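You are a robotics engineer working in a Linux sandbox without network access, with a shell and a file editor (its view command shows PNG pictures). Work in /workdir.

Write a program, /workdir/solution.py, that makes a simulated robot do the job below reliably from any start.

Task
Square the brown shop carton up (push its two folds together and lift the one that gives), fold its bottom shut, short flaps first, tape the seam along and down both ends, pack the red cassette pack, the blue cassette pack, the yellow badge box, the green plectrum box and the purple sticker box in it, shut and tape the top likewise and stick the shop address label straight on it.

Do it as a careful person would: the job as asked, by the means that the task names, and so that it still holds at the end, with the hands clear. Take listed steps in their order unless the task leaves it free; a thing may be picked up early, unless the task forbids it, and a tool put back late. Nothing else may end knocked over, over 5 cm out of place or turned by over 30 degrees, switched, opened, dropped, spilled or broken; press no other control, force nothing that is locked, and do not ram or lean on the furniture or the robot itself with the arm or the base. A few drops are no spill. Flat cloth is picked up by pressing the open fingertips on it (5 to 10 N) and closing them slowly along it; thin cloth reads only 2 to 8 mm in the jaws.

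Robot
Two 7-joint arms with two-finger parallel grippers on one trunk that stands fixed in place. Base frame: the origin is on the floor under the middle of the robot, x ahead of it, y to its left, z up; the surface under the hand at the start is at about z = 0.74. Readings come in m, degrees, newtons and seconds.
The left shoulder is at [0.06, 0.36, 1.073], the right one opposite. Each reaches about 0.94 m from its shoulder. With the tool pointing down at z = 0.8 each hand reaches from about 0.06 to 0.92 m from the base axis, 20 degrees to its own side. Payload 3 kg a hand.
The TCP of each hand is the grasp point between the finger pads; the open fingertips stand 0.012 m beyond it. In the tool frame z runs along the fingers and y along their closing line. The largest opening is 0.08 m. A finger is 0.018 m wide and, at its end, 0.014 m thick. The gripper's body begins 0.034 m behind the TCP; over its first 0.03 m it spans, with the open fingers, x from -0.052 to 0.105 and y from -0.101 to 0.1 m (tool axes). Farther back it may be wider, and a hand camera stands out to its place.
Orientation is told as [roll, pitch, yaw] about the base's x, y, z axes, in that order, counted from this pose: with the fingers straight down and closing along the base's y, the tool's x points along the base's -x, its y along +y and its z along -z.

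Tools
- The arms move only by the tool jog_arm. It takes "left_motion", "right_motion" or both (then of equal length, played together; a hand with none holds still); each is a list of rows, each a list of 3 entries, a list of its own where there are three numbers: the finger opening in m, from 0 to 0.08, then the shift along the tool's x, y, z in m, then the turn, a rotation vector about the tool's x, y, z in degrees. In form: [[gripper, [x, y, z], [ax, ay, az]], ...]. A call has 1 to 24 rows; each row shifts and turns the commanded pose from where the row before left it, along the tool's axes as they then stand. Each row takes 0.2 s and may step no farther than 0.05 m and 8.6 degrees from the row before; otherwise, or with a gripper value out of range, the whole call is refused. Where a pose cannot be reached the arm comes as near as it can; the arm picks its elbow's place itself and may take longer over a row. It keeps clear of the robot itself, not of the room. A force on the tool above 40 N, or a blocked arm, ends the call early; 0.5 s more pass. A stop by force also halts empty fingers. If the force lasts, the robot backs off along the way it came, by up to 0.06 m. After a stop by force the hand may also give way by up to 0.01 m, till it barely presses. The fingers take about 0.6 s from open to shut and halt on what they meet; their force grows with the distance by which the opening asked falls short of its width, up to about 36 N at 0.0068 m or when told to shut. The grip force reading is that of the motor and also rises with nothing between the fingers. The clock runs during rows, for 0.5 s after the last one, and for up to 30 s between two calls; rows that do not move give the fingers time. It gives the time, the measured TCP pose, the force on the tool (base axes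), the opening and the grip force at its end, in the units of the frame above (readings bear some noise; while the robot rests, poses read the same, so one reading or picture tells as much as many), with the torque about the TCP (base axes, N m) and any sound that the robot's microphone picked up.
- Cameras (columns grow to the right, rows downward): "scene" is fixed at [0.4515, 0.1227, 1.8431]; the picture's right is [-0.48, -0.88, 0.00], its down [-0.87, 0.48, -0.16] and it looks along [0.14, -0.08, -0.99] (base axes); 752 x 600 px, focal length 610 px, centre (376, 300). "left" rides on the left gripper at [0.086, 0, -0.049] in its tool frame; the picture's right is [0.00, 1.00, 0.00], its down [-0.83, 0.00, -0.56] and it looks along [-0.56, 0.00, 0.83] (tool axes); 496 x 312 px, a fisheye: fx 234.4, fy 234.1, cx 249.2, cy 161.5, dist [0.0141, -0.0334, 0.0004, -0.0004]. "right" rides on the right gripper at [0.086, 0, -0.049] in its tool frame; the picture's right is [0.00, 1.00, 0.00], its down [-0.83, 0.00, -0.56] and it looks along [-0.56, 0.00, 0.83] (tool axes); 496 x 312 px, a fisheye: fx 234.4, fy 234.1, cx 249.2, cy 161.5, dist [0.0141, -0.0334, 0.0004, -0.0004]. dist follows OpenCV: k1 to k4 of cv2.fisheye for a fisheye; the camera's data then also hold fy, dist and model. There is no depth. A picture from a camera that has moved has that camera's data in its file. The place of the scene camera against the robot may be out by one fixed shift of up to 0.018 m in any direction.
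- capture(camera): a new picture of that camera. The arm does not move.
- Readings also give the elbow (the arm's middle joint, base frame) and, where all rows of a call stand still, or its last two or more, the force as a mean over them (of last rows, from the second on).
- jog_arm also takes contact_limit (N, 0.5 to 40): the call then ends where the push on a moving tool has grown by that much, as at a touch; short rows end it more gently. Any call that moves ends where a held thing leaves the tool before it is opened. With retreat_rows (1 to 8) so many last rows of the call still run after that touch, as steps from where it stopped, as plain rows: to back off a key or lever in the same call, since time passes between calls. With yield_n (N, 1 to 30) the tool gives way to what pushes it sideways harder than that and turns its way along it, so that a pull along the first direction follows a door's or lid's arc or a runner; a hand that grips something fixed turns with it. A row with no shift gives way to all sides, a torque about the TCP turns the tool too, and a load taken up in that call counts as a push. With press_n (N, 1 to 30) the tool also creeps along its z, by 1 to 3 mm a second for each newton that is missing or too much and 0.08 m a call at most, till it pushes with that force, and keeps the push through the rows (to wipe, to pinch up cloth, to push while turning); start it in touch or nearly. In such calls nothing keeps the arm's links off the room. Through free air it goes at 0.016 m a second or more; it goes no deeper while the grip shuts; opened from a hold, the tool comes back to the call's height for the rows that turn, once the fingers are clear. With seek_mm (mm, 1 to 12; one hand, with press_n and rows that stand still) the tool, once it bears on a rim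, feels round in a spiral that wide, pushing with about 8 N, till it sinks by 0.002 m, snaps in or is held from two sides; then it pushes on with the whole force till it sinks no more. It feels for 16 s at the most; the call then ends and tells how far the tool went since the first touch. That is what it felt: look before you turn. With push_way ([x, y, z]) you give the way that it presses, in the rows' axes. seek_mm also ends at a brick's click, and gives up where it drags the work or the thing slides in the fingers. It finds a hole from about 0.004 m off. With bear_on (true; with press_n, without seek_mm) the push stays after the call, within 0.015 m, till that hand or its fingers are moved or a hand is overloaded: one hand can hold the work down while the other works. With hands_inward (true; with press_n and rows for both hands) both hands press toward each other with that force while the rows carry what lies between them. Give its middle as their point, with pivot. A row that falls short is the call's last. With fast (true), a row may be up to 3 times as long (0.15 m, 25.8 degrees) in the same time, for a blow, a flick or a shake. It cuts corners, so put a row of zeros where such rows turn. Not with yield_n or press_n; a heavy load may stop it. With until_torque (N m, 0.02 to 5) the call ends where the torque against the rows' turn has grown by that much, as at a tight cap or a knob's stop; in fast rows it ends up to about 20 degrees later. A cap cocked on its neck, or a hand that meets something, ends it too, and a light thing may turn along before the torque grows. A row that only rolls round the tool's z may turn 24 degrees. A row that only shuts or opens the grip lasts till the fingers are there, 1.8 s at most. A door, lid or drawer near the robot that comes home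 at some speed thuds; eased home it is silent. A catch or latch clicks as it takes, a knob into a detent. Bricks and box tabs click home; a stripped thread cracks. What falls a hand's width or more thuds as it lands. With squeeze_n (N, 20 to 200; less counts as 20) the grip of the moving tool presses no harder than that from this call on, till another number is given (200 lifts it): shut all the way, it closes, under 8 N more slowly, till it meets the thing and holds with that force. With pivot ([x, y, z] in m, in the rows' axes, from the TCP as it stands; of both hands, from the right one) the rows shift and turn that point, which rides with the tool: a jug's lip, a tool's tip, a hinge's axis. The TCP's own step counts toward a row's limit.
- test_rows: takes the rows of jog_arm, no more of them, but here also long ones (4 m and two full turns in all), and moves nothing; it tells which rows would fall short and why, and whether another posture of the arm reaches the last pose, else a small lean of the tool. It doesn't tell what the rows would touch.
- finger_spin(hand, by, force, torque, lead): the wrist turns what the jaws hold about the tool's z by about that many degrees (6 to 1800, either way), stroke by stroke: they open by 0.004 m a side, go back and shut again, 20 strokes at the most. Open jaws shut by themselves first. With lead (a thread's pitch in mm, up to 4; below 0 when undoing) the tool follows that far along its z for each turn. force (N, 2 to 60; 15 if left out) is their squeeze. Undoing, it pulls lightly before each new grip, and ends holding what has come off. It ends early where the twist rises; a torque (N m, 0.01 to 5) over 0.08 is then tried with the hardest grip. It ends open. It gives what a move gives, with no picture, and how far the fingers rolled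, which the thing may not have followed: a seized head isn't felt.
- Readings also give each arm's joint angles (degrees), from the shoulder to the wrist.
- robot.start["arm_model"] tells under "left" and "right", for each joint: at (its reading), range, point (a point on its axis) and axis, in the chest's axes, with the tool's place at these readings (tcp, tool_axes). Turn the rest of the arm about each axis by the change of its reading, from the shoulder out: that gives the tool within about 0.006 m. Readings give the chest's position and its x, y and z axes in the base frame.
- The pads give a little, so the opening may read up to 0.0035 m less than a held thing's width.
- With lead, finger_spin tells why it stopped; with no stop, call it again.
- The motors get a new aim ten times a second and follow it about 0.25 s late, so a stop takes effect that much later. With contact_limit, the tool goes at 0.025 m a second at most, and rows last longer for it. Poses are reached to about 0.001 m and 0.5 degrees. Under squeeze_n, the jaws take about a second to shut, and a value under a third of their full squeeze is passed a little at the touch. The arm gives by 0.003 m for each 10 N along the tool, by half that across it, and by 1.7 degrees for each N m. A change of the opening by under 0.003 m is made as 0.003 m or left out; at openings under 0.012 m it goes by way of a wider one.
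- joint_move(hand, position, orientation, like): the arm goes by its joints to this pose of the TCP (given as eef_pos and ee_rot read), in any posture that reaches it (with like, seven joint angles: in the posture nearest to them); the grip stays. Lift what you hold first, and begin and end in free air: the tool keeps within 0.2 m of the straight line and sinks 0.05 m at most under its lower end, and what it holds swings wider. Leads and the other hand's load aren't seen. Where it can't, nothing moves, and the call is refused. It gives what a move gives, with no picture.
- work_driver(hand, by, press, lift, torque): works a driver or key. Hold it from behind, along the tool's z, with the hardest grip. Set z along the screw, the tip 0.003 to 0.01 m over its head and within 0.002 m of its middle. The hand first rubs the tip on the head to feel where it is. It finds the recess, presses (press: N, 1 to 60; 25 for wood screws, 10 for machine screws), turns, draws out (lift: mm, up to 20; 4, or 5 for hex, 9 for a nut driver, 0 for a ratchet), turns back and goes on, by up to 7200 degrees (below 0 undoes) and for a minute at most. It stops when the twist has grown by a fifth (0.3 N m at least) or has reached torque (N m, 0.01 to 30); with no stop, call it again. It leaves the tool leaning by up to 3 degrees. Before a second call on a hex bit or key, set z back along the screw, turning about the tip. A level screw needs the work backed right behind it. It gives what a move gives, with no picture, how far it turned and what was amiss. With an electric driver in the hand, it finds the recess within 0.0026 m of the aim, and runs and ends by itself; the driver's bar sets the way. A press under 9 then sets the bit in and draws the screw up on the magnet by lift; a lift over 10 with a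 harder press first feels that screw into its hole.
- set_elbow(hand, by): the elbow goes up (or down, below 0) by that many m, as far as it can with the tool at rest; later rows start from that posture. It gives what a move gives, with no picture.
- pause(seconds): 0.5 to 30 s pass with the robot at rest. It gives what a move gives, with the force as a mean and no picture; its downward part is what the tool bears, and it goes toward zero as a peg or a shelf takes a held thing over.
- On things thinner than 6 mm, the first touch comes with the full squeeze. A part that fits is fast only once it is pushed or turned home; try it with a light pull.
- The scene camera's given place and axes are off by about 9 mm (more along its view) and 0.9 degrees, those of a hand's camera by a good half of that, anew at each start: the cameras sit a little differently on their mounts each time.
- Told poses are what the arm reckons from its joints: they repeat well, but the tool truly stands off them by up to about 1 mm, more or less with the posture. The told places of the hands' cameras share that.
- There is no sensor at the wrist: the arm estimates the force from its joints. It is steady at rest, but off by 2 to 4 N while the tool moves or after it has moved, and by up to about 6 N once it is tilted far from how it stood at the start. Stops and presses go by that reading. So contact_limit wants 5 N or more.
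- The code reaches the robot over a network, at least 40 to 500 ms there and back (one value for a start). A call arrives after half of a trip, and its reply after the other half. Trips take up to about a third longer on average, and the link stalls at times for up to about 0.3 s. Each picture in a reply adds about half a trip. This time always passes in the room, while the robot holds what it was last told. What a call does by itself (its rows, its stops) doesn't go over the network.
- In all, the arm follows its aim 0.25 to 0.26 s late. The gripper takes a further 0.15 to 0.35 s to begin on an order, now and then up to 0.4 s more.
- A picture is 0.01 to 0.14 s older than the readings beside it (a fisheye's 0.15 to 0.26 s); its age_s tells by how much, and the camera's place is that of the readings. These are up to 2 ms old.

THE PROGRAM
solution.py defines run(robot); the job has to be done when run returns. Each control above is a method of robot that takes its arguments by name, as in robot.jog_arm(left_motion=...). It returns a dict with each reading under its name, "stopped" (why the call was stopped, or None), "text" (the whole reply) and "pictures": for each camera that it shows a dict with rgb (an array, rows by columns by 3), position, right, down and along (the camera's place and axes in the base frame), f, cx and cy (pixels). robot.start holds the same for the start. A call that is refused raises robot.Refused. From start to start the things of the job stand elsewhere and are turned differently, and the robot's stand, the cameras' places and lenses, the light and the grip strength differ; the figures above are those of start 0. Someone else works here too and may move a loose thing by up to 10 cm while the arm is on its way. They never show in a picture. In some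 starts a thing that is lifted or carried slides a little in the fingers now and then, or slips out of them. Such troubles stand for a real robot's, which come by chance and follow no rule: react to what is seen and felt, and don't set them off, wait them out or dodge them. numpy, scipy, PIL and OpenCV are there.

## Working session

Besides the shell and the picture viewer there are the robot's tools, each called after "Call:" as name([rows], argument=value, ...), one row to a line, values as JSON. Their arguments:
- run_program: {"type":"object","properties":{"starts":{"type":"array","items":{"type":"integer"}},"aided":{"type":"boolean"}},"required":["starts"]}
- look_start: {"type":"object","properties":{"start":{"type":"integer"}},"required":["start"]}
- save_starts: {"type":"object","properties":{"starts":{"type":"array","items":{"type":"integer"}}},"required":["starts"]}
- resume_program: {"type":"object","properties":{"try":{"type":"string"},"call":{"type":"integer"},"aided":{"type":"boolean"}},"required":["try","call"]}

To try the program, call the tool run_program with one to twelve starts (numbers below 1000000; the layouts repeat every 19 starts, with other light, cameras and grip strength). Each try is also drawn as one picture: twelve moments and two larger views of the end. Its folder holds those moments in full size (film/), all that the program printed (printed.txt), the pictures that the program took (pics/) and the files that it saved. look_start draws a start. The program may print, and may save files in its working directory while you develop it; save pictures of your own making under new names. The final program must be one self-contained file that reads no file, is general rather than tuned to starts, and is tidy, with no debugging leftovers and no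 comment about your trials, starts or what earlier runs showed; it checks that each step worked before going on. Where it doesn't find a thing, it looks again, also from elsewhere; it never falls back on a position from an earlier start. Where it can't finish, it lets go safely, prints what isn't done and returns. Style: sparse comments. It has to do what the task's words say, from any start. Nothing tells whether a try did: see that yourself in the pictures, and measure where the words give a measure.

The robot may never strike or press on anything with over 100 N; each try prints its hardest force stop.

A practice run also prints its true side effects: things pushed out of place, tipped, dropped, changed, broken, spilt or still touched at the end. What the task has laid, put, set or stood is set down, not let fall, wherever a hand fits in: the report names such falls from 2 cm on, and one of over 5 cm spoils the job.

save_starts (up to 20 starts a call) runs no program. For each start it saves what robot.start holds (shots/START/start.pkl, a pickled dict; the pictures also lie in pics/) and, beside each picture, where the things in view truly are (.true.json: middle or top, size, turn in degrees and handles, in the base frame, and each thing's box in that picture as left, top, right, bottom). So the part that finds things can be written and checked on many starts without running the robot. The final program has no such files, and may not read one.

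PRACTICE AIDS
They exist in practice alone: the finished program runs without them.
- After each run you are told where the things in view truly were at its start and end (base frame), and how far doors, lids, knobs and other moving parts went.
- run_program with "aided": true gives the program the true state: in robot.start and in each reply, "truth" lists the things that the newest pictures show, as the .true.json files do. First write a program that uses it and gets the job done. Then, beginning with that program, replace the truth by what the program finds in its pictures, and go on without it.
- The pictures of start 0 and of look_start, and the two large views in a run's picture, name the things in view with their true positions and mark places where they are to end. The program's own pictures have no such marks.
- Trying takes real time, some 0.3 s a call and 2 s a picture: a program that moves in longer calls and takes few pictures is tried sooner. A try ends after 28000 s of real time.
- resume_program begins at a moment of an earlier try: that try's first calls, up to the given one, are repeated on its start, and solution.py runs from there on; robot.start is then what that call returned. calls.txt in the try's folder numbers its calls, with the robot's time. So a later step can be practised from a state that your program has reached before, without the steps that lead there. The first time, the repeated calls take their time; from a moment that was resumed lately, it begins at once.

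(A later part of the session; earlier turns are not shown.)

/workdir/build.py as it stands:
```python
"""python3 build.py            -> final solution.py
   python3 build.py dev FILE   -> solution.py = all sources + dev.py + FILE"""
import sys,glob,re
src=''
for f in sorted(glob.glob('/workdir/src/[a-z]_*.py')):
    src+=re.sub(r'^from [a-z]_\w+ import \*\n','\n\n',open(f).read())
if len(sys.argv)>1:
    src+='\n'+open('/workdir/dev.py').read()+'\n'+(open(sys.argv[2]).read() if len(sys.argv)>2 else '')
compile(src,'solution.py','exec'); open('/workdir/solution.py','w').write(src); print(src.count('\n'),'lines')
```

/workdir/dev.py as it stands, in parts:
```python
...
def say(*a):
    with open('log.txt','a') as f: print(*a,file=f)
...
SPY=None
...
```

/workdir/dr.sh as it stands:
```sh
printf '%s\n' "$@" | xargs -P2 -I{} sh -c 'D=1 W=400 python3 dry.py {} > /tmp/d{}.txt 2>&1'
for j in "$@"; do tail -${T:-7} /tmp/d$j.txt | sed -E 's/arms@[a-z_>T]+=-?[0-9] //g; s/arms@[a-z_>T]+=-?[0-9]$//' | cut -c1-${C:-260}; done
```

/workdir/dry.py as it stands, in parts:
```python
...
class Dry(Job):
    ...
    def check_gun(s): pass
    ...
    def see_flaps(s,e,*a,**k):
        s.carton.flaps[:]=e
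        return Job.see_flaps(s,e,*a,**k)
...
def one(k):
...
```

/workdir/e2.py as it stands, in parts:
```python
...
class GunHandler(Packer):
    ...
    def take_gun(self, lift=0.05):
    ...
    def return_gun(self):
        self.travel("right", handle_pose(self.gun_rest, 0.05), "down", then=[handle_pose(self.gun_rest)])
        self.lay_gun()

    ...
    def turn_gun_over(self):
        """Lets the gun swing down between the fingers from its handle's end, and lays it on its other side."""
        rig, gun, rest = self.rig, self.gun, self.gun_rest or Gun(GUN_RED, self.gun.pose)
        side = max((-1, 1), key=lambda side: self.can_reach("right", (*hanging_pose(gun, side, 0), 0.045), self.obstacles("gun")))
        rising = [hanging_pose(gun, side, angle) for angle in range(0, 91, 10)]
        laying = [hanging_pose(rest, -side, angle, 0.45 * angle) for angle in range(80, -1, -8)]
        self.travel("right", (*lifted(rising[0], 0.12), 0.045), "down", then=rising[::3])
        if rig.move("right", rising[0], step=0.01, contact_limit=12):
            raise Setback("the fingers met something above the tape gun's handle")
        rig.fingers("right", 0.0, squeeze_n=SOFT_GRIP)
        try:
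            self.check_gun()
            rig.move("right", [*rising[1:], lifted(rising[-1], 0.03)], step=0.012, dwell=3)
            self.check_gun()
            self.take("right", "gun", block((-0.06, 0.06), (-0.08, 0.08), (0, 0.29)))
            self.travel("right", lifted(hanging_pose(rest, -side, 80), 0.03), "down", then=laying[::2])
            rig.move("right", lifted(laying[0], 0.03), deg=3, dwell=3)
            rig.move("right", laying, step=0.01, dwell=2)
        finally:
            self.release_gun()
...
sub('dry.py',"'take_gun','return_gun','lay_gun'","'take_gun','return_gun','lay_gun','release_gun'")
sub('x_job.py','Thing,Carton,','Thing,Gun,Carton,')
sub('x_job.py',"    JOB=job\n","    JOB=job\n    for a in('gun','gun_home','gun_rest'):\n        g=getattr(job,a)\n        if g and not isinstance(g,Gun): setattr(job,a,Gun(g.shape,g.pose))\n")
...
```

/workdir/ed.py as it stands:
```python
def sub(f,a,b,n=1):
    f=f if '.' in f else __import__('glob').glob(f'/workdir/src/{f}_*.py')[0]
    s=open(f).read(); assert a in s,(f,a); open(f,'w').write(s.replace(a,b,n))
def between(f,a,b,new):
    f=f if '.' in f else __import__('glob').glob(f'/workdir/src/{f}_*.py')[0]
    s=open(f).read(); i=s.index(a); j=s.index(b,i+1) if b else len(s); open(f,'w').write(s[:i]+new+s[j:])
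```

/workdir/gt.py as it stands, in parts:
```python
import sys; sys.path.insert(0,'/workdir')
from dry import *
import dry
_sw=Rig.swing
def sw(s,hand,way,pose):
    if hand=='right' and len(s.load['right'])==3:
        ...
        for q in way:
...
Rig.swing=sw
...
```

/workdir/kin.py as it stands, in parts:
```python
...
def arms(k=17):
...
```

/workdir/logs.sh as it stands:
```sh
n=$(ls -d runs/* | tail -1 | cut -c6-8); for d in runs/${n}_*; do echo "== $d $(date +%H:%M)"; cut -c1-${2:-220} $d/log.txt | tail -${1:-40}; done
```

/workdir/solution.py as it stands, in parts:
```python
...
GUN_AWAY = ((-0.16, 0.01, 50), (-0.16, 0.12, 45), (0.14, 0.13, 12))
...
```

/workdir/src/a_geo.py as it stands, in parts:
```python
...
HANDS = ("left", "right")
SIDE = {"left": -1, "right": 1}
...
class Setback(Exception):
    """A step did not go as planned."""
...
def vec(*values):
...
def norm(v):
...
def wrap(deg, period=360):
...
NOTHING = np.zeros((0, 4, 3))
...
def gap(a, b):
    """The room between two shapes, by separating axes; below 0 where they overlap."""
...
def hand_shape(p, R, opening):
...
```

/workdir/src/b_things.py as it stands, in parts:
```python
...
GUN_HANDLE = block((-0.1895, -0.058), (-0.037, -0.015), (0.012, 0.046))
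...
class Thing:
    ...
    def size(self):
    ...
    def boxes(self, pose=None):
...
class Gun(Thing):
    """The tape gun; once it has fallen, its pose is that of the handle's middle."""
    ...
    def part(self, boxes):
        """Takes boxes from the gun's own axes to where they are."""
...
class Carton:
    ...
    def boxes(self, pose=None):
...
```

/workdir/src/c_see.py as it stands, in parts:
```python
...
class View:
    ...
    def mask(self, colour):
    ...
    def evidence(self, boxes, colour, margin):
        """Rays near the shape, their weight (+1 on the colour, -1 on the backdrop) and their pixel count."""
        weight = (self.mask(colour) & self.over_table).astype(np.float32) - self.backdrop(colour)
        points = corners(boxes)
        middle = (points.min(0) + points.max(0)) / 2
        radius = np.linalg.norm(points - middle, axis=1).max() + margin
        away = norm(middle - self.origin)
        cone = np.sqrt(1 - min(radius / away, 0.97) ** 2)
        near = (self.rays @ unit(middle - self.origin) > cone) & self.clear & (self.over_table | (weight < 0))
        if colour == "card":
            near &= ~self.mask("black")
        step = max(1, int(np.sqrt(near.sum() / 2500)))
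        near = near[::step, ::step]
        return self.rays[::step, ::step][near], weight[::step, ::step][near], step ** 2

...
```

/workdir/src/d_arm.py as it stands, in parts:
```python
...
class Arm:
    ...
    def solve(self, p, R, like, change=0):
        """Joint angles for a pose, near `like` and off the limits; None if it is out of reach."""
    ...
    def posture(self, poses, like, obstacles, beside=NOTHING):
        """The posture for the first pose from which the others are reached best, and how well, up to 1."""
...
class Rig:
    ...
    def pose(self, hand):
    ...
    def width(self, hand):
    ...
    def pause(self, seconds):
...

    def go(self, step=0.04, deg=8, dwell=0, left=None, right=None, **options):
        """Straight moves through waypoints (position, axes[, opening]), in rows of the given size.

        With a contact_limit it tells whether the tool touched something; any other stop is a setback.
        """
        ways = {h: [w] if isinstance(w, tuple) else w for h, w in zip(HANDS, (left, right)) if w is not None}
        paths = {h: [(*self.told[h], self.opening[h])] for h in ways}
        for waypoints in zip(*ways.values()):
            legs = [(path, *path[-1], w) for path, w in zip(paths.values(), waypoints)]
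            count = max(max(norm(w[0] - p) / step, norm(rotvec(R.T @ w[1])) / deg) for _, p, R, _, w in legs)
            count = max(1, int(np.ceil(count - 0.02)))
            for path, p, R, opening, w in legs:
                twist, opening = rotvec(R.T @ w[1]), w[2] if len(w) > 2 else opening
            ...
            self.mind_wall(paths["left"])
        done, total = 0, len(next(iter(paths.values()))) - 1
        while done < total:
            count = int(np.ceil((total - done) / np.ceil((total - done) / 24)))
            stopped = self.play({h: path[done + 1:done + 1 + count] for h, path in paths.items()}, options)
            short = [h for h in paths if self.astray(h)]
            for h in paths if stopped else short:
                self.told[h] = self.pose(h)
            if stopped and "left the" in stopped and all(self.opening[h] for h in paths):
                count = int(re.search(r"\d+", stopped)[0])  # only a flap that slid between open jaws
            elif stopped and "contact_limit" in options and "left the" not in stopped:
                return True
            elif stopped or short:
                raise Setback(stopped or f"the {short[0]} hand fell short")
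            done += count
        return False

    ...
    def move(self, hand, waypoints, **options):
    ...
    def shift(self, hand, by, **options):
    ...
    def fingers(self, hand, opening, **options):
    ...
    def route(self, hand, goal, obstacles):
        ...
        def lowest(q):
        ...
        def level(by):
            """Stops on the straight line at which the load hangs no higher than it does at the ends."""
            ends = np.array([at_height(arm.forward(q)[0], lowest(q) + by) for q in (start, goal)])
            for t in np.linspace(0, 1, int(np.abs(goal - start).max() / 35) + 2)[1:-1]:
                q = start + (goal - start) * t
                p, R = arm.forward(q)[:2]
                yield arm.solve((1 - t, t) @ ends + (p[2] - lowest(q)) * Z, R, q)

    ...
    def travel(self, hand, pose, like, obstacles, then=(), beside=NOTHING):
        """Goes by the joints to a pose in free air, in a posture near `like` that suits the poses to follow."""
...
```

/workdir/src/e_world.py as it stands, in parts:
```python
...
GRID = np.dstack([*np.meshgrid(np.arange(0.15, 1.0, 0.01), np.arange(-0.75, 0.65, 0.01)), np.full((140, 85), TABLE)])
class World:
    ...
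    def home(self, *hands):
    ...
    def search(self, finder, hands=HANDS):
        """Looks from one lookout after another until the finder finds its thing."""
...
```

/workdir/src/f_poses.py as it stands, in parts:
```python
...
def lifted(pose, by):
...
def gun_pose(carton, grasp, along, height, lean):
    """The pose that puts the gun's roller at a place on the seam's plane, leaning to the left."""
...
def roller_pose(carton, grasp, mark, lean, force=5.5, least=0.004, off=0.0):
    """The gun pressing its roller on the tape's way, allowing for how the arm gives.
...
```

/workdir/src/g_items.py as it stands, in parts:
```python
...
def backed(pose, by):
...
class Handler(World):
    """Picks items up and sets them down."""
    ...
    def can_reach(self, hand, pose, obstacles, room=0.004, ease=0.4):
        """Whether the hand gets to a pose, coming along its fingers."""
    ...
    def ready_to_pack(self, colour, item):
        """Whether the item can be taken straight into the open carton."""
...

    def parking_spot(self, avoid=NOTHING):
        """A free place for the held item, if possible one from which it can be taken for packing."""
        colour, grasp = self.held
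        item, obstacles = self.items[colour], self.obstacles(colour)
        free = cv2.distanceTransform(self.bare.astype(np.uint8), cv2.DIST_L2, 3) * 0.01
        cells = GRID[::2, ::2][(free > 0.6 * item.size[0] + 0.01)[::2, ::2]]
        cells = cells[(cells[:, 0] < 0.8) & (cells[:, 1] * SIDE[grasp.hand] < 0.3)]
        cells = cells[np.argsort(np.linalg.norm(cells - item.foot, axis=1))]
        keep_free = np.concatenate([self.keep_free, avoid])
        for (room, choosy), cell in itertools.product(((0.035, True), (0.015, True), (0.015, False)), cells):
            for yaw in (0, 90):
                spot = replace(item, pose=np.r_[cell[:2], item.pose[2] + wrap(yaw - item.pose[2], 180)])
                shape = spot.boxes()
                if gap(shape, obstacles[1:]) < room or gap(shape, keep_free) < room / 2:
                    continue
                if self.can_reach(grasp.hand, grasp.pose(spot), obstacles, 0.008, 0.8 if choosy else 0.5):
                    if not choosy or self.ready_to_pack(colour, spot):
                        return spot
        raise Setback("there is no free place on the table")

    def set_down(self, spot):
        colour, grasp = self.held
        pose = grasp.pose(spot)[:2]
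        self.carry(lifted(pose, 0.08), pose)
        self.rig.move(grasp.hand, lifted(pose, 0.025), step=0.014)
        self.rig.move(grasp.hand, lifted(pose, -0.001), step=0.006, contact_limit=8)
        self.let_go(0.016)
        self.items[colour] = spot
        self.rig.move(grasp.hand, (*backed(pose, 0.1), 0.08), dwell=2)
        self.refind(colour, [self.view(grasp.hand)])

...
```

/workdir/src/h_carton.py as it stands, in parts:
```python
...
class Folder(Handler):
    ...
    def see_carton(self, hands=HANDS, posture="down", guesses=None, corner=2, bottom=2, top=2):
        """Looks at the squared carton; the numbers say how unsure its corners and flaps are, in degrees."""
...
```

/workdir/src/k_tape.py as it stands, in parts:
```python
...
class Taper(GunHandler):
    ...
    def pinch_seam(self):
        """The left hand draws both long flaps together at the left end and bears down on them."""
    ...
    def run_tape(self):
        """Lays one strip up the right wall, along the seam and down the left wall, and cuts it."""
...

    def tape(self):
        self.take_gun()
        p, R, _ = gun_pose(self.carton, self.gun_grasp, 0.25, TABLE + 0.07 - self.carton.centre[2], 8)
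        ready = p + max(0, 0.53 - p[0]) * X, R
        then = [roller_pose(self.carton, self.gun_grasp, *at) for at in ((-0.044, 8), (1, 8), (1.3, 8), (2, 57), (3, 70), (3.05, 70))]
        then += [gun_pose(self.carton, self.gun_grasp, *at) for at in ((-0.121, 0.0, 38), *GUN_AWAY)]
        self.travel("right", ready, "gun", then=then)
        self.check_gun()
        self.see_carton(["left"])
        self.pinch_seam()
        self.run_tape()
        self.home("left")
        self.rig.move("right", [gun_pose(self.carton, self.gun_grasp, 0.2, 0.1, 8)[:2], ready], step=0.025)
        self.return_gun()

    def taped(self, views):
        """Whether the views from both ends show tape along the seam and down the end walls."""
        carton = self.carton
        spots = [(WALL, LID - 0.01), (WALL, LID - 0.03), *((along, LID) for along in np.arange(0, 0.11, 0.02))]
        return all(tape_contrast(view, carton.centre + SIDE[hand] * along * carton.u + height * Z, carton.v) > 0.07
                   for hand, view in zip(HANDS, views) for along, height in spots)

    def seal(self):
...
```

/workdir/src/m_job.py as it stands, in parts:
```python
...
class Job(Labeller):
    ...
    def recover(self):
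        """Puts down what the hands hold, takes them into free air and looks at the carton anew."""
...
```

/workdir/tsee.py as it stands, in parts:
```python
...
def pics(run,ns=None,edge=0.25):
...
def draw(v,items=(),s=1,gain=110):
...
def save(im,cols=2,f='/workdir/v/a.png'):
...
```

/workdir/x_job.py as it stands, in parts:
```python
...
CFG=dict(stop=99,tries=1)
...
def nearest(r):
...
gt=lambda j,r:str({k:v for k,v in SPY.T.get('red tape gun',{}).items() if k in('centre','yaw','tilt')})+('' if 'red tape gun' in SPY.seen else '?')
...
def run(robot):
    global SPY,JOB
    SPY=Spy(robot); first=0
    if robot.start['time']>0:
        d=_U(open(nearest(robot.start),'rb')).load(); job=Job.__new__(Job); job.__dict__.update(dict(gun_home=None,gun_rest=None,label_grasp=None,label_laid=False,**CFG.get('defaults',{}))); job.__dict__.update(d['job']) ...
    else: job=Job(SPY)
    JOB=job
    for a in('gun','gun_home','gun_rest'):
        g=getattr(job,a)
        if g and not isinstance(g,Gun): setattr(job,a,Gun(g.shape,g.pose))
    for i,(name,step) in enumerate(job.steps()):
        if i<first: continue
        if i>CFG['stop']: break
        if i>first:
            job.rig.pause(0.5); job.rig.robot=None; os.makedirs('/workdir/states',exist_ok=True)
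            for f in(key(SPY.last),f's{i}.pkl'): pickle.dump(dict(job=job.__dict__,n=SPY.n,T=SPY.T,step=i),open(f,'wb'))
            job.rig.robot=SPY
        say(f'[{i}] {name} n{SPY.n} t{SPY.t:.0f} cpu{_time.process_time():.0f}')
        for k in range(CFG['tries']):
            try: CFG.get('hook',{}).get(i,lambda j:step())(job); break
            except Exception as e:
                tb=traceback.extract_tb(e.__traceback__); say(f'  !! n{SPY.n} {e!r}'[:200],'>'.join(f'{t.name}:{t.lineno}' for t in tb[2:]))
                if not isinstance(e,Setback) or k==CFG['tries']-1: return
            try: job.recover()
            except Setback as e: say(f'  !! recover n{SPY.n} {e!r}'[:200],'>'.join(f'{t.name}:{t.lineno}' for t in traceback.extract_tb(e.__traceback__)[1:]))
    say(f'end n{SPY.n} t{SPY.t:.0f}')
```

```bash
cd /workdir; cat > e3.py <<'E'
from ed import *
between('k','        p, R, _ = gun_pose(self.carton, self.gun_grasp, 0.25','        then = [roller','''        ready = gun_pose(self.carton, self.gun_grasp, 0.19, 0.02, 8)[:2]
''')
sub('k','''self.gun_grasp, 0.2, 0.1, 8)[:2], ready]''','''self.gun_grasp, 0.19, 0.1, 8)[:2], ready]''')
sub('d','''arm.solve((1 - t, t) @ ends + (p[2] - lowest(q)) * Z, R, q)''','''arm.solve((1 - t, t) @ ends + (p[2] - lowest(q)) * Z - 4 * t * (1 - t) * by * SIDE[hand] * Y, R, q)''')
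sub('d','''Stops on the straight line at which''','''Stops near the straight line at which''')
E
python3 e3.py; (python3 gt.py 0 1 3 4 6 7 9 > /tmp/g1.txt 2>&1 &) ; python3 gt.py 2 10 12 14 15 16 17 > /tmp/g2.txt 2>&1; sleep 15; cat /tmp/g1.txt /tmp/g2.txt | sed -E 's/arms@[a-z_>T]+=-?[0-9]+ ?//g; s/  transit / /g'
```

```text
 6 low 0.08..0.16 room 0.051 gy 0.32 slack 13; 6 low 0.05..0.16 room 0.050 gy 0.30 slack 13; 7 low 0.05..0.06 room 0.018 gy 0.20 slack 12; 6 low 0.05..0.09 room 0.040 gy 0.23 slack 13;0 [  0.485  -0.04  -90.   ] s0.07 n586 19s 
 5 low 0.09..0.16 room 0.036 gy 0.43 slack 13; 5 low 0.05..0.16 room 0.038 gy 0.41 slack 14; 6 low 0.06..0.09 room 0.042 gy 0.38 slack 12; 5 low 0.05..0.09 room 0.049 gy 0.35 slack 14;1 [  0.485  -0.06  -90.   ] s0.143 n548 15s 
 7 low 0.08..0.16 room 0.031 gy 0.56 slack 9; 5 low 0.05..0.16 room 0.039 gy 0.45 slack 8; 7 low 0.06..0.10 room 0.040 gy 0.47 slack 6; 5 low 0.05..0.09 room 0.050 gy 0.34 slack 7;3 [  0.44  -0.06 -90.  ] s0.07 n532 20s 
 6 low 0.08..0.16 room 0.036 gy 0.40 slack 12; 5 low 0.05..0.16 room 0.037 gy 0.37 slack 14; 6 low 0.06..0.09 room 0.047 gy 0.27 slack 10; 6 low 0.05..0.09 room 0.050 gy 0.26 slack 13;4 [  0.485  -0.08  -90.   ] s0.07 n551 22s 
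 8 low 0.08..0.23 room 0.041 gy 0.60 slack 12; 5 low 0.05..0.16 room 0.019 gy 0.49 slack 12; 6 low 0.06..0.15 room 0.052 gy 0.44 slack 8; 5 low 0.05..0.10 room 0.038 gy 0.38 slack 11;6 [  0.47  -0.08 -90.  ] s0.143 n591 22s slackl4@travel>swing=3 
 6 low 0.06..0.21 room 0.051 gy 0.75 slack 5; 6 low 0.05..0.16 room 0.032 gy 0.52 slack 2;7 [  0.44  -0.14 -90.  ] s0.07 n483 20s !! [14] Setback("out of the right arm's reach") seal:123>tape:102>travel:44>travel:295 slackr4@seal>tape=3 slackr4@travel>swing=2 
 6 low 0.06..0.13 room 0.038 gy 0.37 slack 13; 6 low 0.05..0.12 room 0.044 gy 0.35 slack 13; 6 low 0.05..0.06 room 0.041 gy 0.31 slack 12; 6 low 0.05..0.05 room 0.047 gy 0.27 slack 13;9 [  0.485  -0.06  -90.   ] s0.07 n610 26s 
 5 low 0.08..0.16 room 0.051 gy 0.38 slack 20; 5 low 0.05..0.13 room 0.019 gy 0.36 slack 23; 6 low 0.05..0.06 room 0.030 gy 0.26 slack 12; 6 low 0.05..0.06 room 0.032 gy 0.25 slack 22;2 [  0.53  -0.06 -90.  ] s0.143 n522 14s 
 6 low 0.06..0.13 room 0.027 gy 0.40 slack 10; 6 low 0.05..0.12 room 0.032 gy 0.29 slack 9; 6 low 0.05..0.06 room 0.037 gy 0.28 slack 7; 6 low 0.05..0.05 room 0.043 gy 0.13 slack 7;10 [  0.455  -0.08  -90.   ] s0.143 n561 20s 
 7 low 0.08..0.16 room 0.051 gy 0.30 slack 11; 7 low 0.05..0.16 room 0.050 gy 0.25 slack 11; 7 low 0.05..0.06 room 0.026 gy 0.14 slack 10; 7 low 0.05..0.06 room 0.027 gy 0.09 slack 11;12 [  0.485  -0.08  -90.   ] s0.143 n585 21s wall@tape>run_tape=14 wall@run_tape>T=14 
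 8 low 0.10..0.19 room 0.051 gy 0.43 slack 4; 7 low 0.05..0.16 room 0.047 gy 0.34 slack 6; 8 low 0.06..0.10 room 0.054 gy 0.29 slack 6; 10 low 0.05..0.14 room 0.043 gy 0.24 slack 6;14 [  0.455  -0.06  -90.   ] s0.143 n576 21s wall@tape>run_tape=12 wall@run_tape>T=12 
 4 low 0.07..0.15 room 0.031 gy 0.70 slack 5; 6 low 0.05..0.17 room 0.032 gy 0.53 slack 2; 5 low 0.06..0.10 room 0.042 gy 0.61 slack 1; 6 low 0.05..0.10 room 0.050 gy 0.36 slack 3;15 [  0.44  -0.12 -90.  ] s0.143 n584 25s slackr4@travel>swing=2 slackr5@travel>swing=1 slackr4@tape>run_tape=2 slackr4@seal>tape=0
 8 low 0.07..0.26 room 0.046 gy 0.63 slack 10; 6 low 0.05..0.19 room 0.045 gy 0.52 slack 9; 7 low 0.06..0.15 room 0.048 gy 0.51 slack 10; 6 low 0.05..0.10 room 0.037 gy 0.44 slack 9;16 [  0.47  -0.06 -90.  ] s0.07 n545 17s 
 6 low 0.08..0.16 room 0.043 gy 0.31 slack 13; 6 low 0.05..0.16 room 0.044 gy 0.29 slack 14; 6 low 0.06..0.09 room 0.049 gy 0.26 slack 12; 6 low 0.05..0.09 room 0.050 gy 0.20 slack 14;17 [  0.485  -0.06  -90.   ] s0.143 n529 18s 
```

```bash
cd /workdir; cat > e3.py <<'E'
from ed import *
between('k','    def tape(self):','    def taped','''    def tape(self):
        self.take_gun()
        carton, grasp = self.carton, self.gun_grasp
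        then = [roller_pose(carton, grasp, *at) for at in ((-0.044, 8), (1, 8), (1.3, 8), (2, 57), (3, 70), (3.05, 70))]
        then += [gun_pose(carton, grasp, *at) for at in ((-0.121, 0.0, 38), *GUN_AWAY)]
        ready = max((gun_pose(carton, grasp, along, 0.02, 8) for along in (0.19, 0.15)),
                    key=lambda pose: min(0.5, self.rig.arms["right"].posture([pose, *then], "gun", self.obstacles())[1]))
        self.travel("right", ready, "gun", then=then)
        self.check_gun()
        self.see_carton(["left"])
        self.pinch_seam()
        self.run_tape()
        self.home("left")
        self.rig.move("right", [lifted(ready, 0.08), ready], step=0.025)
        self.return_gun()

''')
between('g','    def parking_spot','    def set_down','''    def parking_spot(self, avoid=NOTHING):
        """A free place for the held item, if possible one from which it can be taken for packing."""
        colour, grasp = self.held
        item, obstacles = self.items[colour], self.obstacles(colour)
        bare = self.bare | (np.linalg.norm(GRID - item.foot, axis=2) < 0.6 * item.size[0] + 0.035)
        free = cv2.distanceTransform(bare.astype(np.uint8), cv2.DIST_L2, 3) * 0.01
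        cells = GRID[::2, ::2][(free > 0.6 * item.size[0] + 0.01)[::2, ::2]]
        cells = cells[(cells[:, 0] < 0.8) & (cells[:, 0] > self.edge + 0.04) & (cells[:, 1] * SIDE[grasp.hand] < 0.3)]
        cells = cells[np.argsort(np.linalg.norm(cells - item.foot, axis=1))]
        keep_free = np.concatenate([self.keep_free, avoid])
        for (room, choosy), cell in itertools.product(((0.035, True), (0.015, True), (0.015, False)), cells):
            for yaw in (0, 90):
                spot = replace(item, pose=np.r_[cell[:2], item.pose[2] + wrap(yaw - item.pose[2], 180)])
                shape = spot.boxes()
                if gap(shape, obstacles[1:]) < room or gap(shape, keep_free) < room / 2:
                    continue
                if self.can_reach(grasp.hand, grasp.pose(spot), obstacles, 0.008, 0.8 if choosy else 0.5):
                    if not choosy or self.ready_to_pack(colour, spot):
                        return spot
        raise Setback("there is no free place on the table")

''')
E
python3 e3.py; ./dr.sh 7 15 13; cat dpic.py | head -30; python3 dpic.py 13
```

```text
7 [  0.44  -0.14 -90.  ] s0.07 n604 28s slackr4@travel>swing=2 slackr4@seal>tape=2
15 [  0.44  -0.12 -90.  ] s0.143 n585 28s slackr4@travel>swing=2 slackr4@seal>tape=2
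13 [  0.53  -0.06 -90.  ] s0.143 n304 104s !! [10] Setback('there is no free place on the table') <lambda>:16>pack:138>parking_spot:166 
from dry import *
k=int(sys.argv[1]); L=copy.deepcopy(unp('/workdir/layouts2.pkl')[k]); st=pickle.load(open(f'/workdir/shots/{k}/start.pkl','rb')); f=Fake(st); j=Dry(f); f.job=j; j.rig.reading=f.r; j.rig.told=dict(f.cmd)
j.rig.wall=L.pop('wall'); j.__dict__.update(L); j.carton.pose[:2]+=0.08*j.carton.u[:2]; j.bare=L.get('bare',(GRID[...,0]>j.edge)&(GRID[...,1]<j.rig.wall-.12)&(GRID[...,0]<.8))
j.survey(); j.plan(); im=np.full((450,650,3),255,np.uint8); px=lambda P:np.c_[(0.7-P[:,1])*500,(1.05-P[:,0])*500].astype(np.int32)
for p in px(GRID[j.bare]): cv2.circle(im,tuple(p.tolist()),1,(200,200,200),-1)
def D(b,c,t=1):
    for x in b: cv2.polylines(im,[cv2.convexHull(px(corners(x[None])))],True,c,t)
D(j.keep_free,(255,200,200)); D(j.drag_way()[1],(200,255,200)); D(j.obstacles(*ITEMS)[2:],(0,0,0))
for c,t in j.items.items(): D(t.boxes(),dict(red=(255,0,0),blue=(0,0,255),yellow=(200,200,0),green=(0,160,0),purple=(160,0,160))[c],2)
sd=Handler.set_down
def sd2(s,spot): print(s.held[0],s.items[s.held[0]].pose.round(2),'->',spot.pose.round(2),s.held[1],flush=True); D(spot.boxes(),(255,128,0),1); sd(s,spot)
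Handler.set_down=sd2
try: j.move_gun_aside(); j.drag()
except Setback as e: print(e,j.held)
save(im,f=f'/workdir/v/d{k}.png')Traceback (most recent call last):
  File "/workdir/dpic.py", line 4, in <module>
    j.survey(); j.plan(); im=np.full((450,650,3),255,np.uint8); px=lambda P:np.c_[(0.7-P[:,1])*500,(1.05-P[:,0])*500].astype(np.int32)
    ~~~~~~~~^^
  File "/workdir/dry.py", line 50, in survey
    def survey(s): s.over_flat_carton()
                   ~~~~~~~~~~~~~~~~~~^^
  File "/workdir/dry.py", line 54, in over_flat_carton
    for index in (0,1): s.rig.go(**{h:s.lookout(h,index) for h in HANDS})
                        ~~~~~~~~^^^^^^^^^^^^^^^^^^^^^^^^^^^^^^^^^^^^^^^^^
  File "/workdir/src/d_arm.py", line 195, in go
    stopped = self.play({h: path[done + 1:done + 1 + count] for h, path in paths.items()}, options)
  File "/workdir/src/d_arm.py", line 214, in play
    return self.call("jog_arm", **motions, **options)["stopped"]
           ~~~~~~~~~^^^^^^^^^^^^^^^^^^^^^^^^^^^^^^^^^
  File "/workdir/src/d_arm.py", line 154, in call
    reply = getattr(self.robot, control)(**arguments)
  File "/workdir/dry.py", line 42, in jog_arm
    if i%4==3 or i==n-1: s.check(hs)
                         ~~~~~~~^^^^
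  File "/workdir/dry.py", line 30, in check
    if j.gun and not any(f.name in('take_gun','return_gun','lay_gun','release_gun') for f in traceback.extract_stack()) and not j.gun_grasp: s.note('gun',gap(sh[h],j.gun.body)*1e3,2)
                                                                                                                                                                    ^^^^^^^^^^
AttributeError: 'Thing' object has no attribute 'body'
```

View /workdir/v/d13.png

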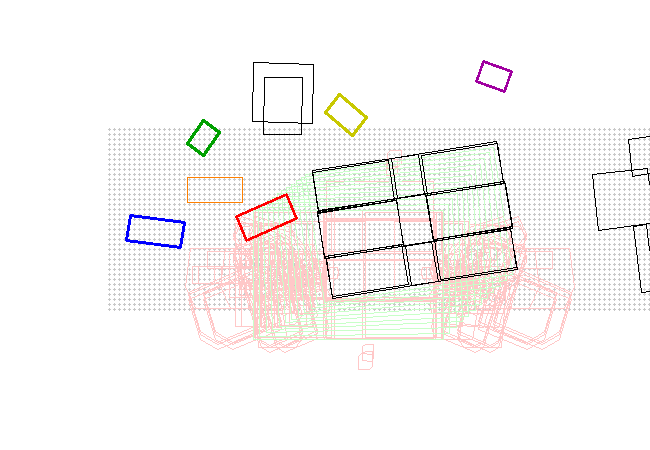

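```bash
cd /workdir; sed -i 's/j.carton.pose\[:2\]+=0.08/j.gun=Gun(j.gun.shape,j.gun.pose); j.carton.pose[:2]+=0.08/' dpic.py; cat > t4.py <<'E'
from dry import *
ps=Handler.parking_spot
def ps2(s,avoid=NOTHING):
    c,g=s.held; it=s.items[c]; print(c,it.pose,g)
    if c=='yellow':
        ob=s.obstacles(c)
        for xy in ((.75,-.1),(.72,.3),(.62,.3),(.76,0.),(.7,-.25)):
            for yaw in (0,90,it.pose[2]):
                spot=replace(it,pose=np.r_[xy,it.pose[2]+wrap(yaw-it.pose[2],180)]); pose=g.pose(spot); way=[backed(pose,b) for b in (.09,.03,0)]
                print(xy,round(yaw),'%.3f %.3f'%(gap(spot.boxes(),ob[1:]),gap(spot.boxes(),s.keep_free)),'hand %.3f'%gap(np.concatenate([hand_shape(*p) for p in way]),ob),'tab %.3f'%gap(hand_shape(*pose),ob[:1]),s.rig.arms[g.hand].posture(way,'down',ob)[1])
        raise SystemExit
    return ps(s,avoid)
Handler.parking_spot=ps2
print(one(13))
E
python3 t4.py
```

```text
red [  0.615   0.167 114.   ] Grasp(hand='left', side=180, roll=0, pitch=0, offset=0.29)
yellow [ 0.82   0.008 50.   ] Grasp(hand='left', side=180, roll=18, pitch=9, offset=0.29)
(0.75, -0.1) 0 0.102 0.040 hand -0.027 tab 0.005 -inf
(0.75, -0.1) 90 0.114 0.050 hand -0.035 tab 0.005 0.03670615220369433
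(0.75, -0.1) 50 0.097 0.035 hand -0.029 tab 0.005 -0.04438006100094746
(0.72, 0.3) 0 -0.015 0.082 hand 0.005 tab 0.005 1
(0.72, 0.3) 90 -0.003 0.081 hand 0.003 tab 0.005 1
(0.72, 0.3) 50 -0.006 0.094 hand 0.005 tab 0.005 1
(0.62, 0.3) 0 0.085 0.046 hand 0.005 tab 0.005 1
(0.62, 0.3) 90 0.097 0.035 hand 0.005 tab 0.005 1
(0.62, 0.3) 50 0.076 0.030 hand 0.005 tab 0.005 1
(0.76, 0.0) 0 0.052 0.049 hand -0.025 tab 0.005 1
(0.76, 0.0) 90 0.040 0.060 hand -0.029 tab 0.005 0.5431329215026439
(0.76, 0.0) 50 0.050 0.044 hand -0.027 tab 0.005 0.7698298133315851
(0.7, -0.25) 0 0.055 0.043 hand -0.020 tab 0.005 -inf
(0.7, -0.25) 90 0.064 0.048 hand -0.016 tab 0.005 -inf
(0.7, -0.25) 50 0.095 0.049 hand -0.022 tab 0.005 -inf
```

```bash
cd /workdir; cat > e3.py <<'E'
from ed import *
sub('g','obstacles, 0.008, 0.8 if choosy','obstacles, hand_room, 0.8 if choosy')
sub('g','''        keep_free = np.concatenate([self.keep_free, avoid])
''','''        keep_free = np.concatenate([self.keep_free, avoid])
        hand_room = min(0.008, gap(hand_shape(*grasp.pose(item)), obstacles[:1]) - 0.001)
''')
E
python3 e3.py; ./dr.sh 13 5
cat > cfg.py <<'E'
def h14(j):
    if not CFG.get('done'):
        CFG['done']=1; r=j.rig; r.reading={k:v for k,v in SPY.start.items() if k.startswith(HANDS)}; r.told={h:r.pose(h) for h in HANDS}; r.opening={h:round(min(.08,r.width(h)),3) for h in HANDS}
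        j.gun=j.search(j.find_any_gun,HANDS[::-1]); j.see_flaps(j.carton.flaps)
    j.seal()
CFG.update(stop=99,tries=3,hook={14:h14},state='/workdir/runs/106_start1/s14.pkl')
E
python3 - <<'E'
from ed import *
sub('x_job.py',"open(nearest(robot.start),'rb')","open(CFG.get('state') or nearest(robot.start),'rb')")
E
python3 build.py dev x_job.py; ls runs/106_start1/*.pkl | grep s1; sed -n 615,626p runs/108_start1/calls.txt
```

```text
13 [  0.53  -0.06 -90.  ] s0.143 n582 120s 
5 [  0.47  -0.06 -90.  ] s0.143 n576 24s 
2701 lines
runs/106_start1/s14.pkl
615 1193.5 s capture
616 1195.6 s joint_move
617 1195.8 s capture
618 1198.0 s joint_move
619 1200.5 s jog_arm
620 1202.6 s joint_move
621 1204.6 s joint_move
622 1207.0 s jog_arm
623 1209.0 s joint_move
624 1211.0 s joint_move
625 1211.2 s capture
626 1213.4 s joint_move
```

```bash
cd /workdir; cat > cfg.py <<'E'
def safe(f,j):
    try: f()
    except Exception as e:
        say(f'  !! n{SPY.n} {e!r}'[:200],'>'.join(f'{t.name}:{t.lineno}' for t in traceback.extract_tb(e.__traceback__)[1:]))
        if isinstance(e,Setback):
            try: j.recover()
            except Setback as e: say('  !! recover',e)
        return False
    return True
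def h15(j):
    for k in range(2):
        if safe(j.stick_label,j): break
    j.label_grasp=None
def h16(j):
    j.home(*HANDS); g=j.gun
    def a():
        j.gun=Gun(GUN_HANDLE,np.r_[g.part(GUN_HANDLE)[0,0,:2],g.pose[2]],(0,0,0.029)); j.turn_gun_over()
    def b():
        j.take_gun(); p,R,_=gun_pose(j.carton,j.gun_grasp,0.3,0.0,-25); j.travel('right',(p+0.08*X,R),'gun'); j.rig.fingers('right',0.08); j.rig.pause(1); j.recover()
    for f in (a,j.locate_gun,j.stow_gun,b,j.stow_gun): say(' test',f.__name__,SPY.n); safe(f,j)
CFG.update(stop=99,tries=3,hook={15:h15,16:h16})
E
python3 build.py dev x_job.py
```

```text
2701 lines
```

Call:
resume_program(try="106_start1", call=528, aided=true)

```text
start 1: the program ran to its end; ended at 1423 s after 164 calls; force stops 0; side effects: none; picture: runs/109_start1/film.png
truly, at the start (base frame, m): brown shop carton middle [0.45, -0.009, 0.742], turned -59.0 degrees; red cassette pack middle [0.579, 0.213, 0.775], turned -7.0 degrees; brown shop carton inside top [0.414, -0.031, 0.823], turned -59.0 degrees; blue cassette pack middle [0.419, 0.218, 0.775], turned 87.0 degrees; yellow badge box middle [0.735, -0.008, 0.757], turned -152.0 degrees; green plectrum box middle [0.434, 0.377, 0.753], turned 168.0 degrees; purple sticker box middle [0.787, -0.199, 0.755], turned -92.0 degrees; shop address label middle [0.738, 0.177, 0.815], turned -106.0 degrees; brown shop carton right wall middle [0.548, -0.172, 0.745], turned to 2.0 degrees (shut 90.0, open 0.0); brown shop carton back wall middle [0.533, -0.146, 0.751], turned to 178.0 degrees (shut 90.0, open 0.0); brown shop carton right bottom flap middle [0.475, -0.216, 0.745], turned to -0.0 degrees (shut 90.0, open 0.0); brown shop carton right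 top flap middle [0.621, -0.128, 0.745], turned to -0.0 degrees (shut 90.0, open 0.0); brown shop carton back bottom flap middle [0.456, -0.192, 0.751], turned to 0.0 degrees (shut 90.0, open 0.0); brown shop carton back top flap middle [0.609, -0.1, 0.751], turned to 0.0 degrees (shut 90.0, open 0.0); red tape gun middle [0.641, -0.46, 0.769], turned 3.0 degrees; brown shop carton front bottom flap middle [0.374, -0.055, 0.742], turned to 0.0 degrees (shut 90.0, open 0.0)
truly, at the end (base frame, m): brown shop carton middle [0.567, -0.056, 0.79], turned -92.0 degrees; shop address label middle [0.52, -0.065, 0.84], turned 177.0 degrees; brown shop carton left top flap middle [0.489, 0.016, 0.834], turned to 89.9 degrees (shut 90.0, open 0.0); brown shop carton right top flap middle [0.481, -0.126, 0.834], turned to 89.9 degrees (shut 90.0, open 0.0); brown shop carton left wall middle [0.489, 0.057, 0.79], turned to 88.0 degrees (shut 90.0, open 0.0); brown shop carton right wall middle [0.48, -0.167, 0.79], turned to 88.0 degrees (shut 90.0, open 0.0); brown shop carton front top flap middle [0.526, -0.054, 0.838], turned to 90.2 degrees (shut 90.0, open 0.0); brown shop carton back top flap middle [0.444, -0.056, 0.838], turned to 90.2 degrees (shut 90.0, open 0.0); brown shop carton back wall middle [0.403, -0.054, 0.79], turned to 92.0 degrees (shut 90.0, open 0.0); red tape gun middle [0.641, -0.456, 0.769], turned 4.0 degrees; label feeder middle [0.763, 0.17, 0.777], turned -106.0 degrees
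truly, parts that move: brown shop carton right wall turns from 90 (shut) to 0 (open) degrees: 2 at the start, 2 to 88 on the way, 88 at the end; brown shop carton back wall turns from 90 (shut) to 0 (open) degrees: 178 at the start, 92 to 178 on the way, 92 at the end; brown shop carton right bottom flap turns from 90 (shut) to 0 (open) degrees: -0 at the start, -0 to -0 on the way, -0 at the end; brown shop carton right top flap turns from 90 (shut) to 0 (open) degrees: -0 at the start, -0 to 90 on the way, 89.9 at the end; brown shop carton back bottom flap turns from 90 (shut) to 0 (open) degrees: 0 at the start, 0 to 90 on the way, 90 at the end; brown shop carton back top flap turns from 90 (shut) to 0 (open) degrees: 0 at the start, 0 to 90.3 on the way, 90.2 at the end; brown shop carton front bottom flap turns from 90 (shut) to 0 (open) degrees: 0 at the start, 0 to 90 on the way, 90 at the end; brown shop carton left top flap turns from 90 (shut) to 0 (open) degrees: 88.4 at the start, 88.4 to 90 on the way, 89.9 at the end
```

```bash
cd /workdir; ./logs.sh 100 200
```

```text
== runs/109_start1 18:19
[14] tape its top n528 t1071 cpu0
  find_gun n532 red:0,0,0
  take_gun n537 {'centre': [0.64, -0.456, 0.819], 'yaw': 4.0, 'tilt': 0}
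  fit n546 m0.98 r0 0.485 -0.059 -93.0 w88 90 90 90 90 130 118 42 41 | err -1,-0,0,0.4 88 b 90? 90? 90 90? t 88 88 41 41
  pinch_seam n550 
  bear_on[5, 10] n553 0.0000 F[-0.4 -1.3  7. ] ['heard: rip', 'heard: rip, rip']
  bear_on[4.5, 8.5] n564 0.0000 F[0.6 6.9 0.8] ['heard: rip, rip, rip, rip', 'heard: rip, rip, rip, rip', 'heard: rip']
  run_tape n571 ['heard: snap, rip', 'heard: snap']
  lay_gun n583 {'centre': [0.641, -0.457, 0.769], 'yaw': 4.0, 'tilt': 0}
  fit n592 m0.99 r0 0.485 -0.061 -92.9 w88 90 90 90 90 90 90 90 91 | err -1,-1,0,0.4 88 b 90? 90? 90? 90? t 90 90 90 90
  taped n592 True
[15] stick the label on n593 t1218 cpu2
  plan_label n593 0.0 left -1 [-83. -68. 106. 134. 146.  42.   1.]
  find_label n601 shop:0,2,1
  take_label n607 {'centre': [0.678, 0.194, 0.961], 'yaw': -106.0, 'tilt': 50, 'foot_top_z': [0.92, 1.003]}
  fit n613 m0.99 r0 0.484 -0.060 -92.6 w88 90 90 90 90 90 90 90 90 | err -0,1,0,0.1 88 b 90? 90? 90? 90 t 90? 90 90 90
  lay_label n630 {'centre': [0.52, -0.065, 0.84], 'yaw': 177.0, 'tilt': 0, 'foot_top_z': [0.84, 0.84]}
  fit n639 m0.70 r0 0.485 -0.056 -92.5 w88 90 90 90 90 90 90 90 90 | err -1,-1,0,0.2 88 b 90? 90? 90? 90? t 90 90 90 90
  check_label n639 {'centre': [0.52, -0.065, 0.84], 'yaw': 177.0, 'tilt': 0, 'foot_top_z': [0.84, 0.84]}
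[16] clear the hands n640 t1325 cpu4
 test a 644
   STOP 649 stopped in row 7 (right hand): the held thing left the tool; the commanded pose is now the measured one
   .649 gap486 y0.48 R 516 -484 834 F0,1,2 q-1,14,-13,143,8,24,-25 
  !! n651 Setback('stopped in row 7 (right hand): the held thing left the tool; the commanded pose is now the measured one') a:17>g:2636>turn_gun_over:2197>move:925>go:902
  fit n659 m0.71 r0 0.485 -0.056 -92.6 w88 90 90 90 90 90 90 90 90 | err -1,-1,0,0.3 88 b 90? 90? 90? 90? t 90 90 90 90
 test locate_gun 659
  find_gun n665 red tape gun:-
  find_gun n668 red tape gun:-
  find_gun n671 red:1,1,-1
 test stow_gun 671
 test b 671
  find_gun n674 red:0,0,-0
  take_gun n679 {'centre': [0.641, -0.449, 0.819], 'yaw': 0.0, 'tilt': 0}
  !! n679 Setback("out of the right arm's reach") b:19>travel:1057>travel:993
   STOP 682 stopped in row 5 (right hand): the force on the tool changed by as much as was asked; the commanded pose now lies on the
  lay_gun n684 {'centre': [0.641, -0.456, 0.769], 'yaw': 4.0, 'tilt': 0}
  fit n692 m0.71 r0 0.485 -0.056 -92.6 w88 90 90 90 90 90 90 90 90 | err -1,-1,0,0.3 88 b 90? 90? 90? 90? t 90 90 90 90
 test stow_gun 692
end n692 t1423
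```

```bash
cd /workdir; python3 - <<'E'
import sys; sys.path.insert(0,'/workdir')
from tsee import *
vs=pics('109',[638,639])
save([draw(v,s=1,gain=130) for v in vs],2)
E
ls runs/109_start1/pics | tail -30 | tr '\n' ' '; ls runs/109_start1/film
```

```text
655_left.json 655_left.png 656_right.json 656_right.png 665_left.json 665_left.png 671_left.json 671_left.png 678_right.json 678_right.png 704_left.json 704_left.png 705_right.json 705_right.png 724_left.json 724_left.png 725_right.json 725_right.png 731_right.json 731_right.png 734_left.json 734_left.png 737_right.json 737_right.png 740_right.json 740_right.png 758_left.json 758_left.png 759_right.json 759_right.png 00_1069s.png
01_1126s.png
02_1126s.png
03_1187s.png
04_1187s.png
05_1254s.png
06_1254s.png
07_1321s.png
08_1321s.png
09_1393s.png
10_1393s.png
11_1423s.png
```

View /workdir/v/a.png

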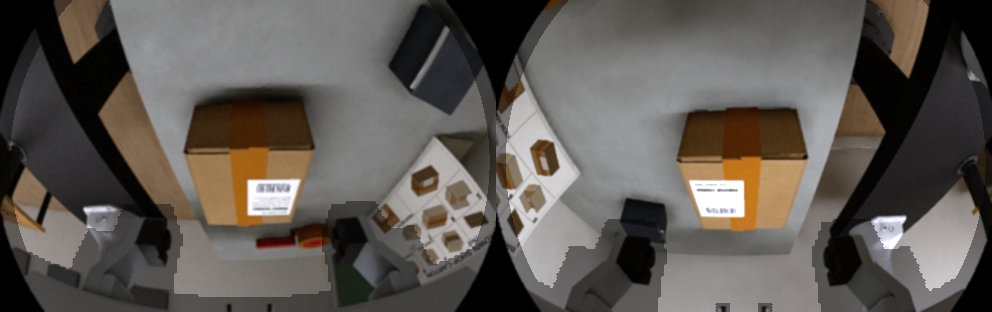

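```bash
cd /workdir; cat > e3.py <<'E'
from ed import *
sub('c','''            near &= ~self.mask("black")
''','''            near &= ~self.mask("black") & ~self.mask("white")
''')
sub('d','''left=None, right=None, **options):''','''left=None, right=None, swivel=False, **options):''')
sub('d','''any other stop is a setback.
''','''any other stop is a setback,
        but for a flap that slides between open jaws, or a thing that is meant to swivel in them.
''')
sub('d','''            if stopped and "left the" in stopped and all(self.opening[h] for h in paths):
                count = int(re.search(r"\\d+", stopped)[0])  # only a flap that slid between open jaws
''','''            if stopped and "left the" in stopped and all(self.opening[h] or swivel and self.width(h) > 0.01 for h in paths):
                count = int((re.findall(r"row (\\d+)", stopped) or [count])[0])
''')
sub('j','''step=0.012, dwell=3)
            self.check_gun()''','''step=0.012, dwell=3, swivel=True)
            self.check_gun()''')
sub('j','deg=3, dwell=3)','deg=3, dwell=3, swivel=True)')
sub('j','''laying, step=0.01, dwell=2)''','''laying, step=0.01, dwell=2, swivel=True)''')
E
python3 e3.py; grep -h "left the" runs/10[5-9]*/log.txt | grep STOP | cut -c1-100 | sed -E 's/[0-9]+/N/g' | sort | uniq -c
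cat > cfg.py <<'E'
def safe(f,j):
    try: f()
    except Exception as e:
        say(f'  !! n{SPY.n} {e!r}'[:200],'>'.join(f'{t.name}:{t.lineno}' for t in traceback.extract_tb(e.__traceback__)[1:]))
        if isinstance(e,Setback):
            try: j.recover()
            except Setback as e: say('  !! recover',e)
        return False
    return True
def h14(j):
    j.home(*HANDS); g=j.gun
    def a():
        j.gun=Gun(GUN_HANDLE,np.r_[g.part(GUN_HANDLE)[0,0,:2],g.pose[2]],(0,0,0.029)); j.turn_gun_over()
    def b():
        j.take_gun(); p,R,_=gun_pose(j.carton,j.gun_grasp,0.19,0.02,8); j.travel('right',(p,R),'gun'); j.rig.move('right',gun_pose(j.carton,j.gun_grasp,0.22,0.02,-5)); j.rig.shift('right',vec(.05,-.05,0)); j.rig.fingers('right',0.08); j.rig.pause(1); j.recover()
    for f in (a,j.locate_gun,j.stow_gun,b,j.stow_gun): say(' test',f.__name__,SPY.n); safe(f,j)
CFG.update(stop=14,tries=1,hook={14:h14},extra=lambda:'w%.1f '%(JOB.rig.width('right')*1e3)+gt(0,0))
E
python3 build.py dev x_job.py
```

```text
      3    STOP N stopped (right hand): the held thing left the tool; the commanded pose is now the measur
      1    STOP N stopped in row N (right hand): the held thing left the tool; the commanded pose is now t
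2702 lines
```

Call:
resume_program(try="106_start1", call=528, aided=true)

```text
start 1: the program ran to its end; ended at 1249 s after 99 calls; force stops 0; side effects: none; picture: runs/110_start1/film.png
truly, at the start (base frame, m): brown shop carton middle [0.45, -0.009, 0.742], turned -59.0 degrees; red cassette pack middle [0.579, 0.213, 0.775], turned -7.0 degrees; brown shop carton inside top [0.414, -0.031, 0.823], turned -59.0 degrees; blue cassette pack middle [0.419, 0.218, 0.775], turned 87.0 degrees; yellow badge box middle [0.735, -0.008, 0.757], turned -152.0 degrees; green plectrum box middle [0.434, 0.377, 0.753], turned 168.0 degrees; purple sticker box middle [0.787, -0.199, 0.755], turned -92.0 degrees; shop address label middle [0.738, 0.177, 0.815], turned -106.0 degrees; brown shop carton right wall middle [0.548, -0.172, 0.745], turned to 2.0 degrees (shut 90.0, open 0.0); brown shop carton back wall middle [0.533, -0.146, 0.751], turned to 178.0 degrees (shut 90.0, open 0.0); brown shop carton right bottom flap middle [0.475, -0.216, 0.745], turned to -0.0 degrees (shut 90.0, open 0.0); brown shop carton right top flap middle [0.621, -0.128, 0.745], turned to -0.0 degrees (shut 90.0, open 0.0); brown shop carton back bottom flap middle [0.456, -0.192, 0.751], turned to 0.0 degrees (shut 90.0, open 0.0); brown shop carton back top flap middle [0.609, -0.1, 0.751], turned to 0.0 degrees (shut 90.0, open 0.0); red tape gun middle [0.641, -0.46, 0.769], turned 3.0 degrees; brown shop carton front bottom flap middle [0.374, -0.055, 0.742], turned to 0.0 degrees (shut 90.0, open 0.0)
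truly, at the end (base frame, m): brown shop carton middle [0.567, -0.06, 0.79], turned -93.0 degrees; red cassette pack middle [0.481, -0.135, 0.782], turned -3.0 degrees; blue cassette pack middle [0.485, 0.016, 0.782], turned -1.0 degrees; shop address label middle [0.738, 0.177, 0.815], turned -106.0 degrees; brown shop carton left top flap middle [0.489, 0.013, 0.835], turned to 88.4 degrees (shut 90.0, open 0.0); brown shop carton right top flap middle [0.48, -0.13, 0.835], turned to 88.4 degrees (shut 90.0, open 0.0); brown shop carton left wall middle [0.49, 0.053, 0.79], turned to 88.0 degrees (shut 90.0, open 0.0); brown shop carton right wall middle [0.48, -0.17, 0.79], turned to 88.0 degrees (shut 90.0, open 0.0); brown shop carton front top flap middle [0.54, -0.058, 0.869], turned to 41.2 degrees (shut 90.0, open 0.0); brown shop carton back top flap middle [0.43, -0.059, 0.869], turned to 40.7 degrees (shut 90.0, open 0.0); brown shop carton back wall middle [0.403, -0.057, 0.79], turned to 92.0 degrees (shut 90.0, open 0.0); label feeder middle [0.764, 0.17, 0.777], turned -106.0 degrees; red tape gun middle [0.81, -0.314, 0.767], turned -85.0 degrees
truly, parts that move: brown shop carton right wall turns from 90 (shut) to 0 (open) degrees: 2 at the start, 2 to 88 on the way, 88 at the end; brown shop carton back wall turns from 90 (shut) to 0 (open) degrees: 178 at the start, 92 to 178 on the way, 92 at the end; brown shop carton right bottom flap turns from 90 (shut) to 0 (open) degrees: -0 at the start, -0 to 89.7 on the way, 89.7 at the end; brown shop carton right top flap turns from 90 (shut) to 0 (open) degrees: -0 at the start, -0 to 88.4 on the way, 88.4 at the end; brown shop carton back bottom flap turns from 90 (shut) to 0 (open) degrees: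 0 at the start, 0 to 0 on the way, 0 at the end; brown shop carton back top flap turns from 90 (shut) to 0 (open) degrees: 0 at the start, 0 to 40.7 on the way, 40.7 at the end; brown shop carton front bottom flap turns from 90 (shut) to 0 (open) degrees: 0 at the start, 0 to 0 on the way, 0 at the end; brown shop carton left top flap turns from 90 (shut) to 0 (open) degrees: 88.4 at the start, 88.4 to 88.4 on the way, 88.4 at the end
```

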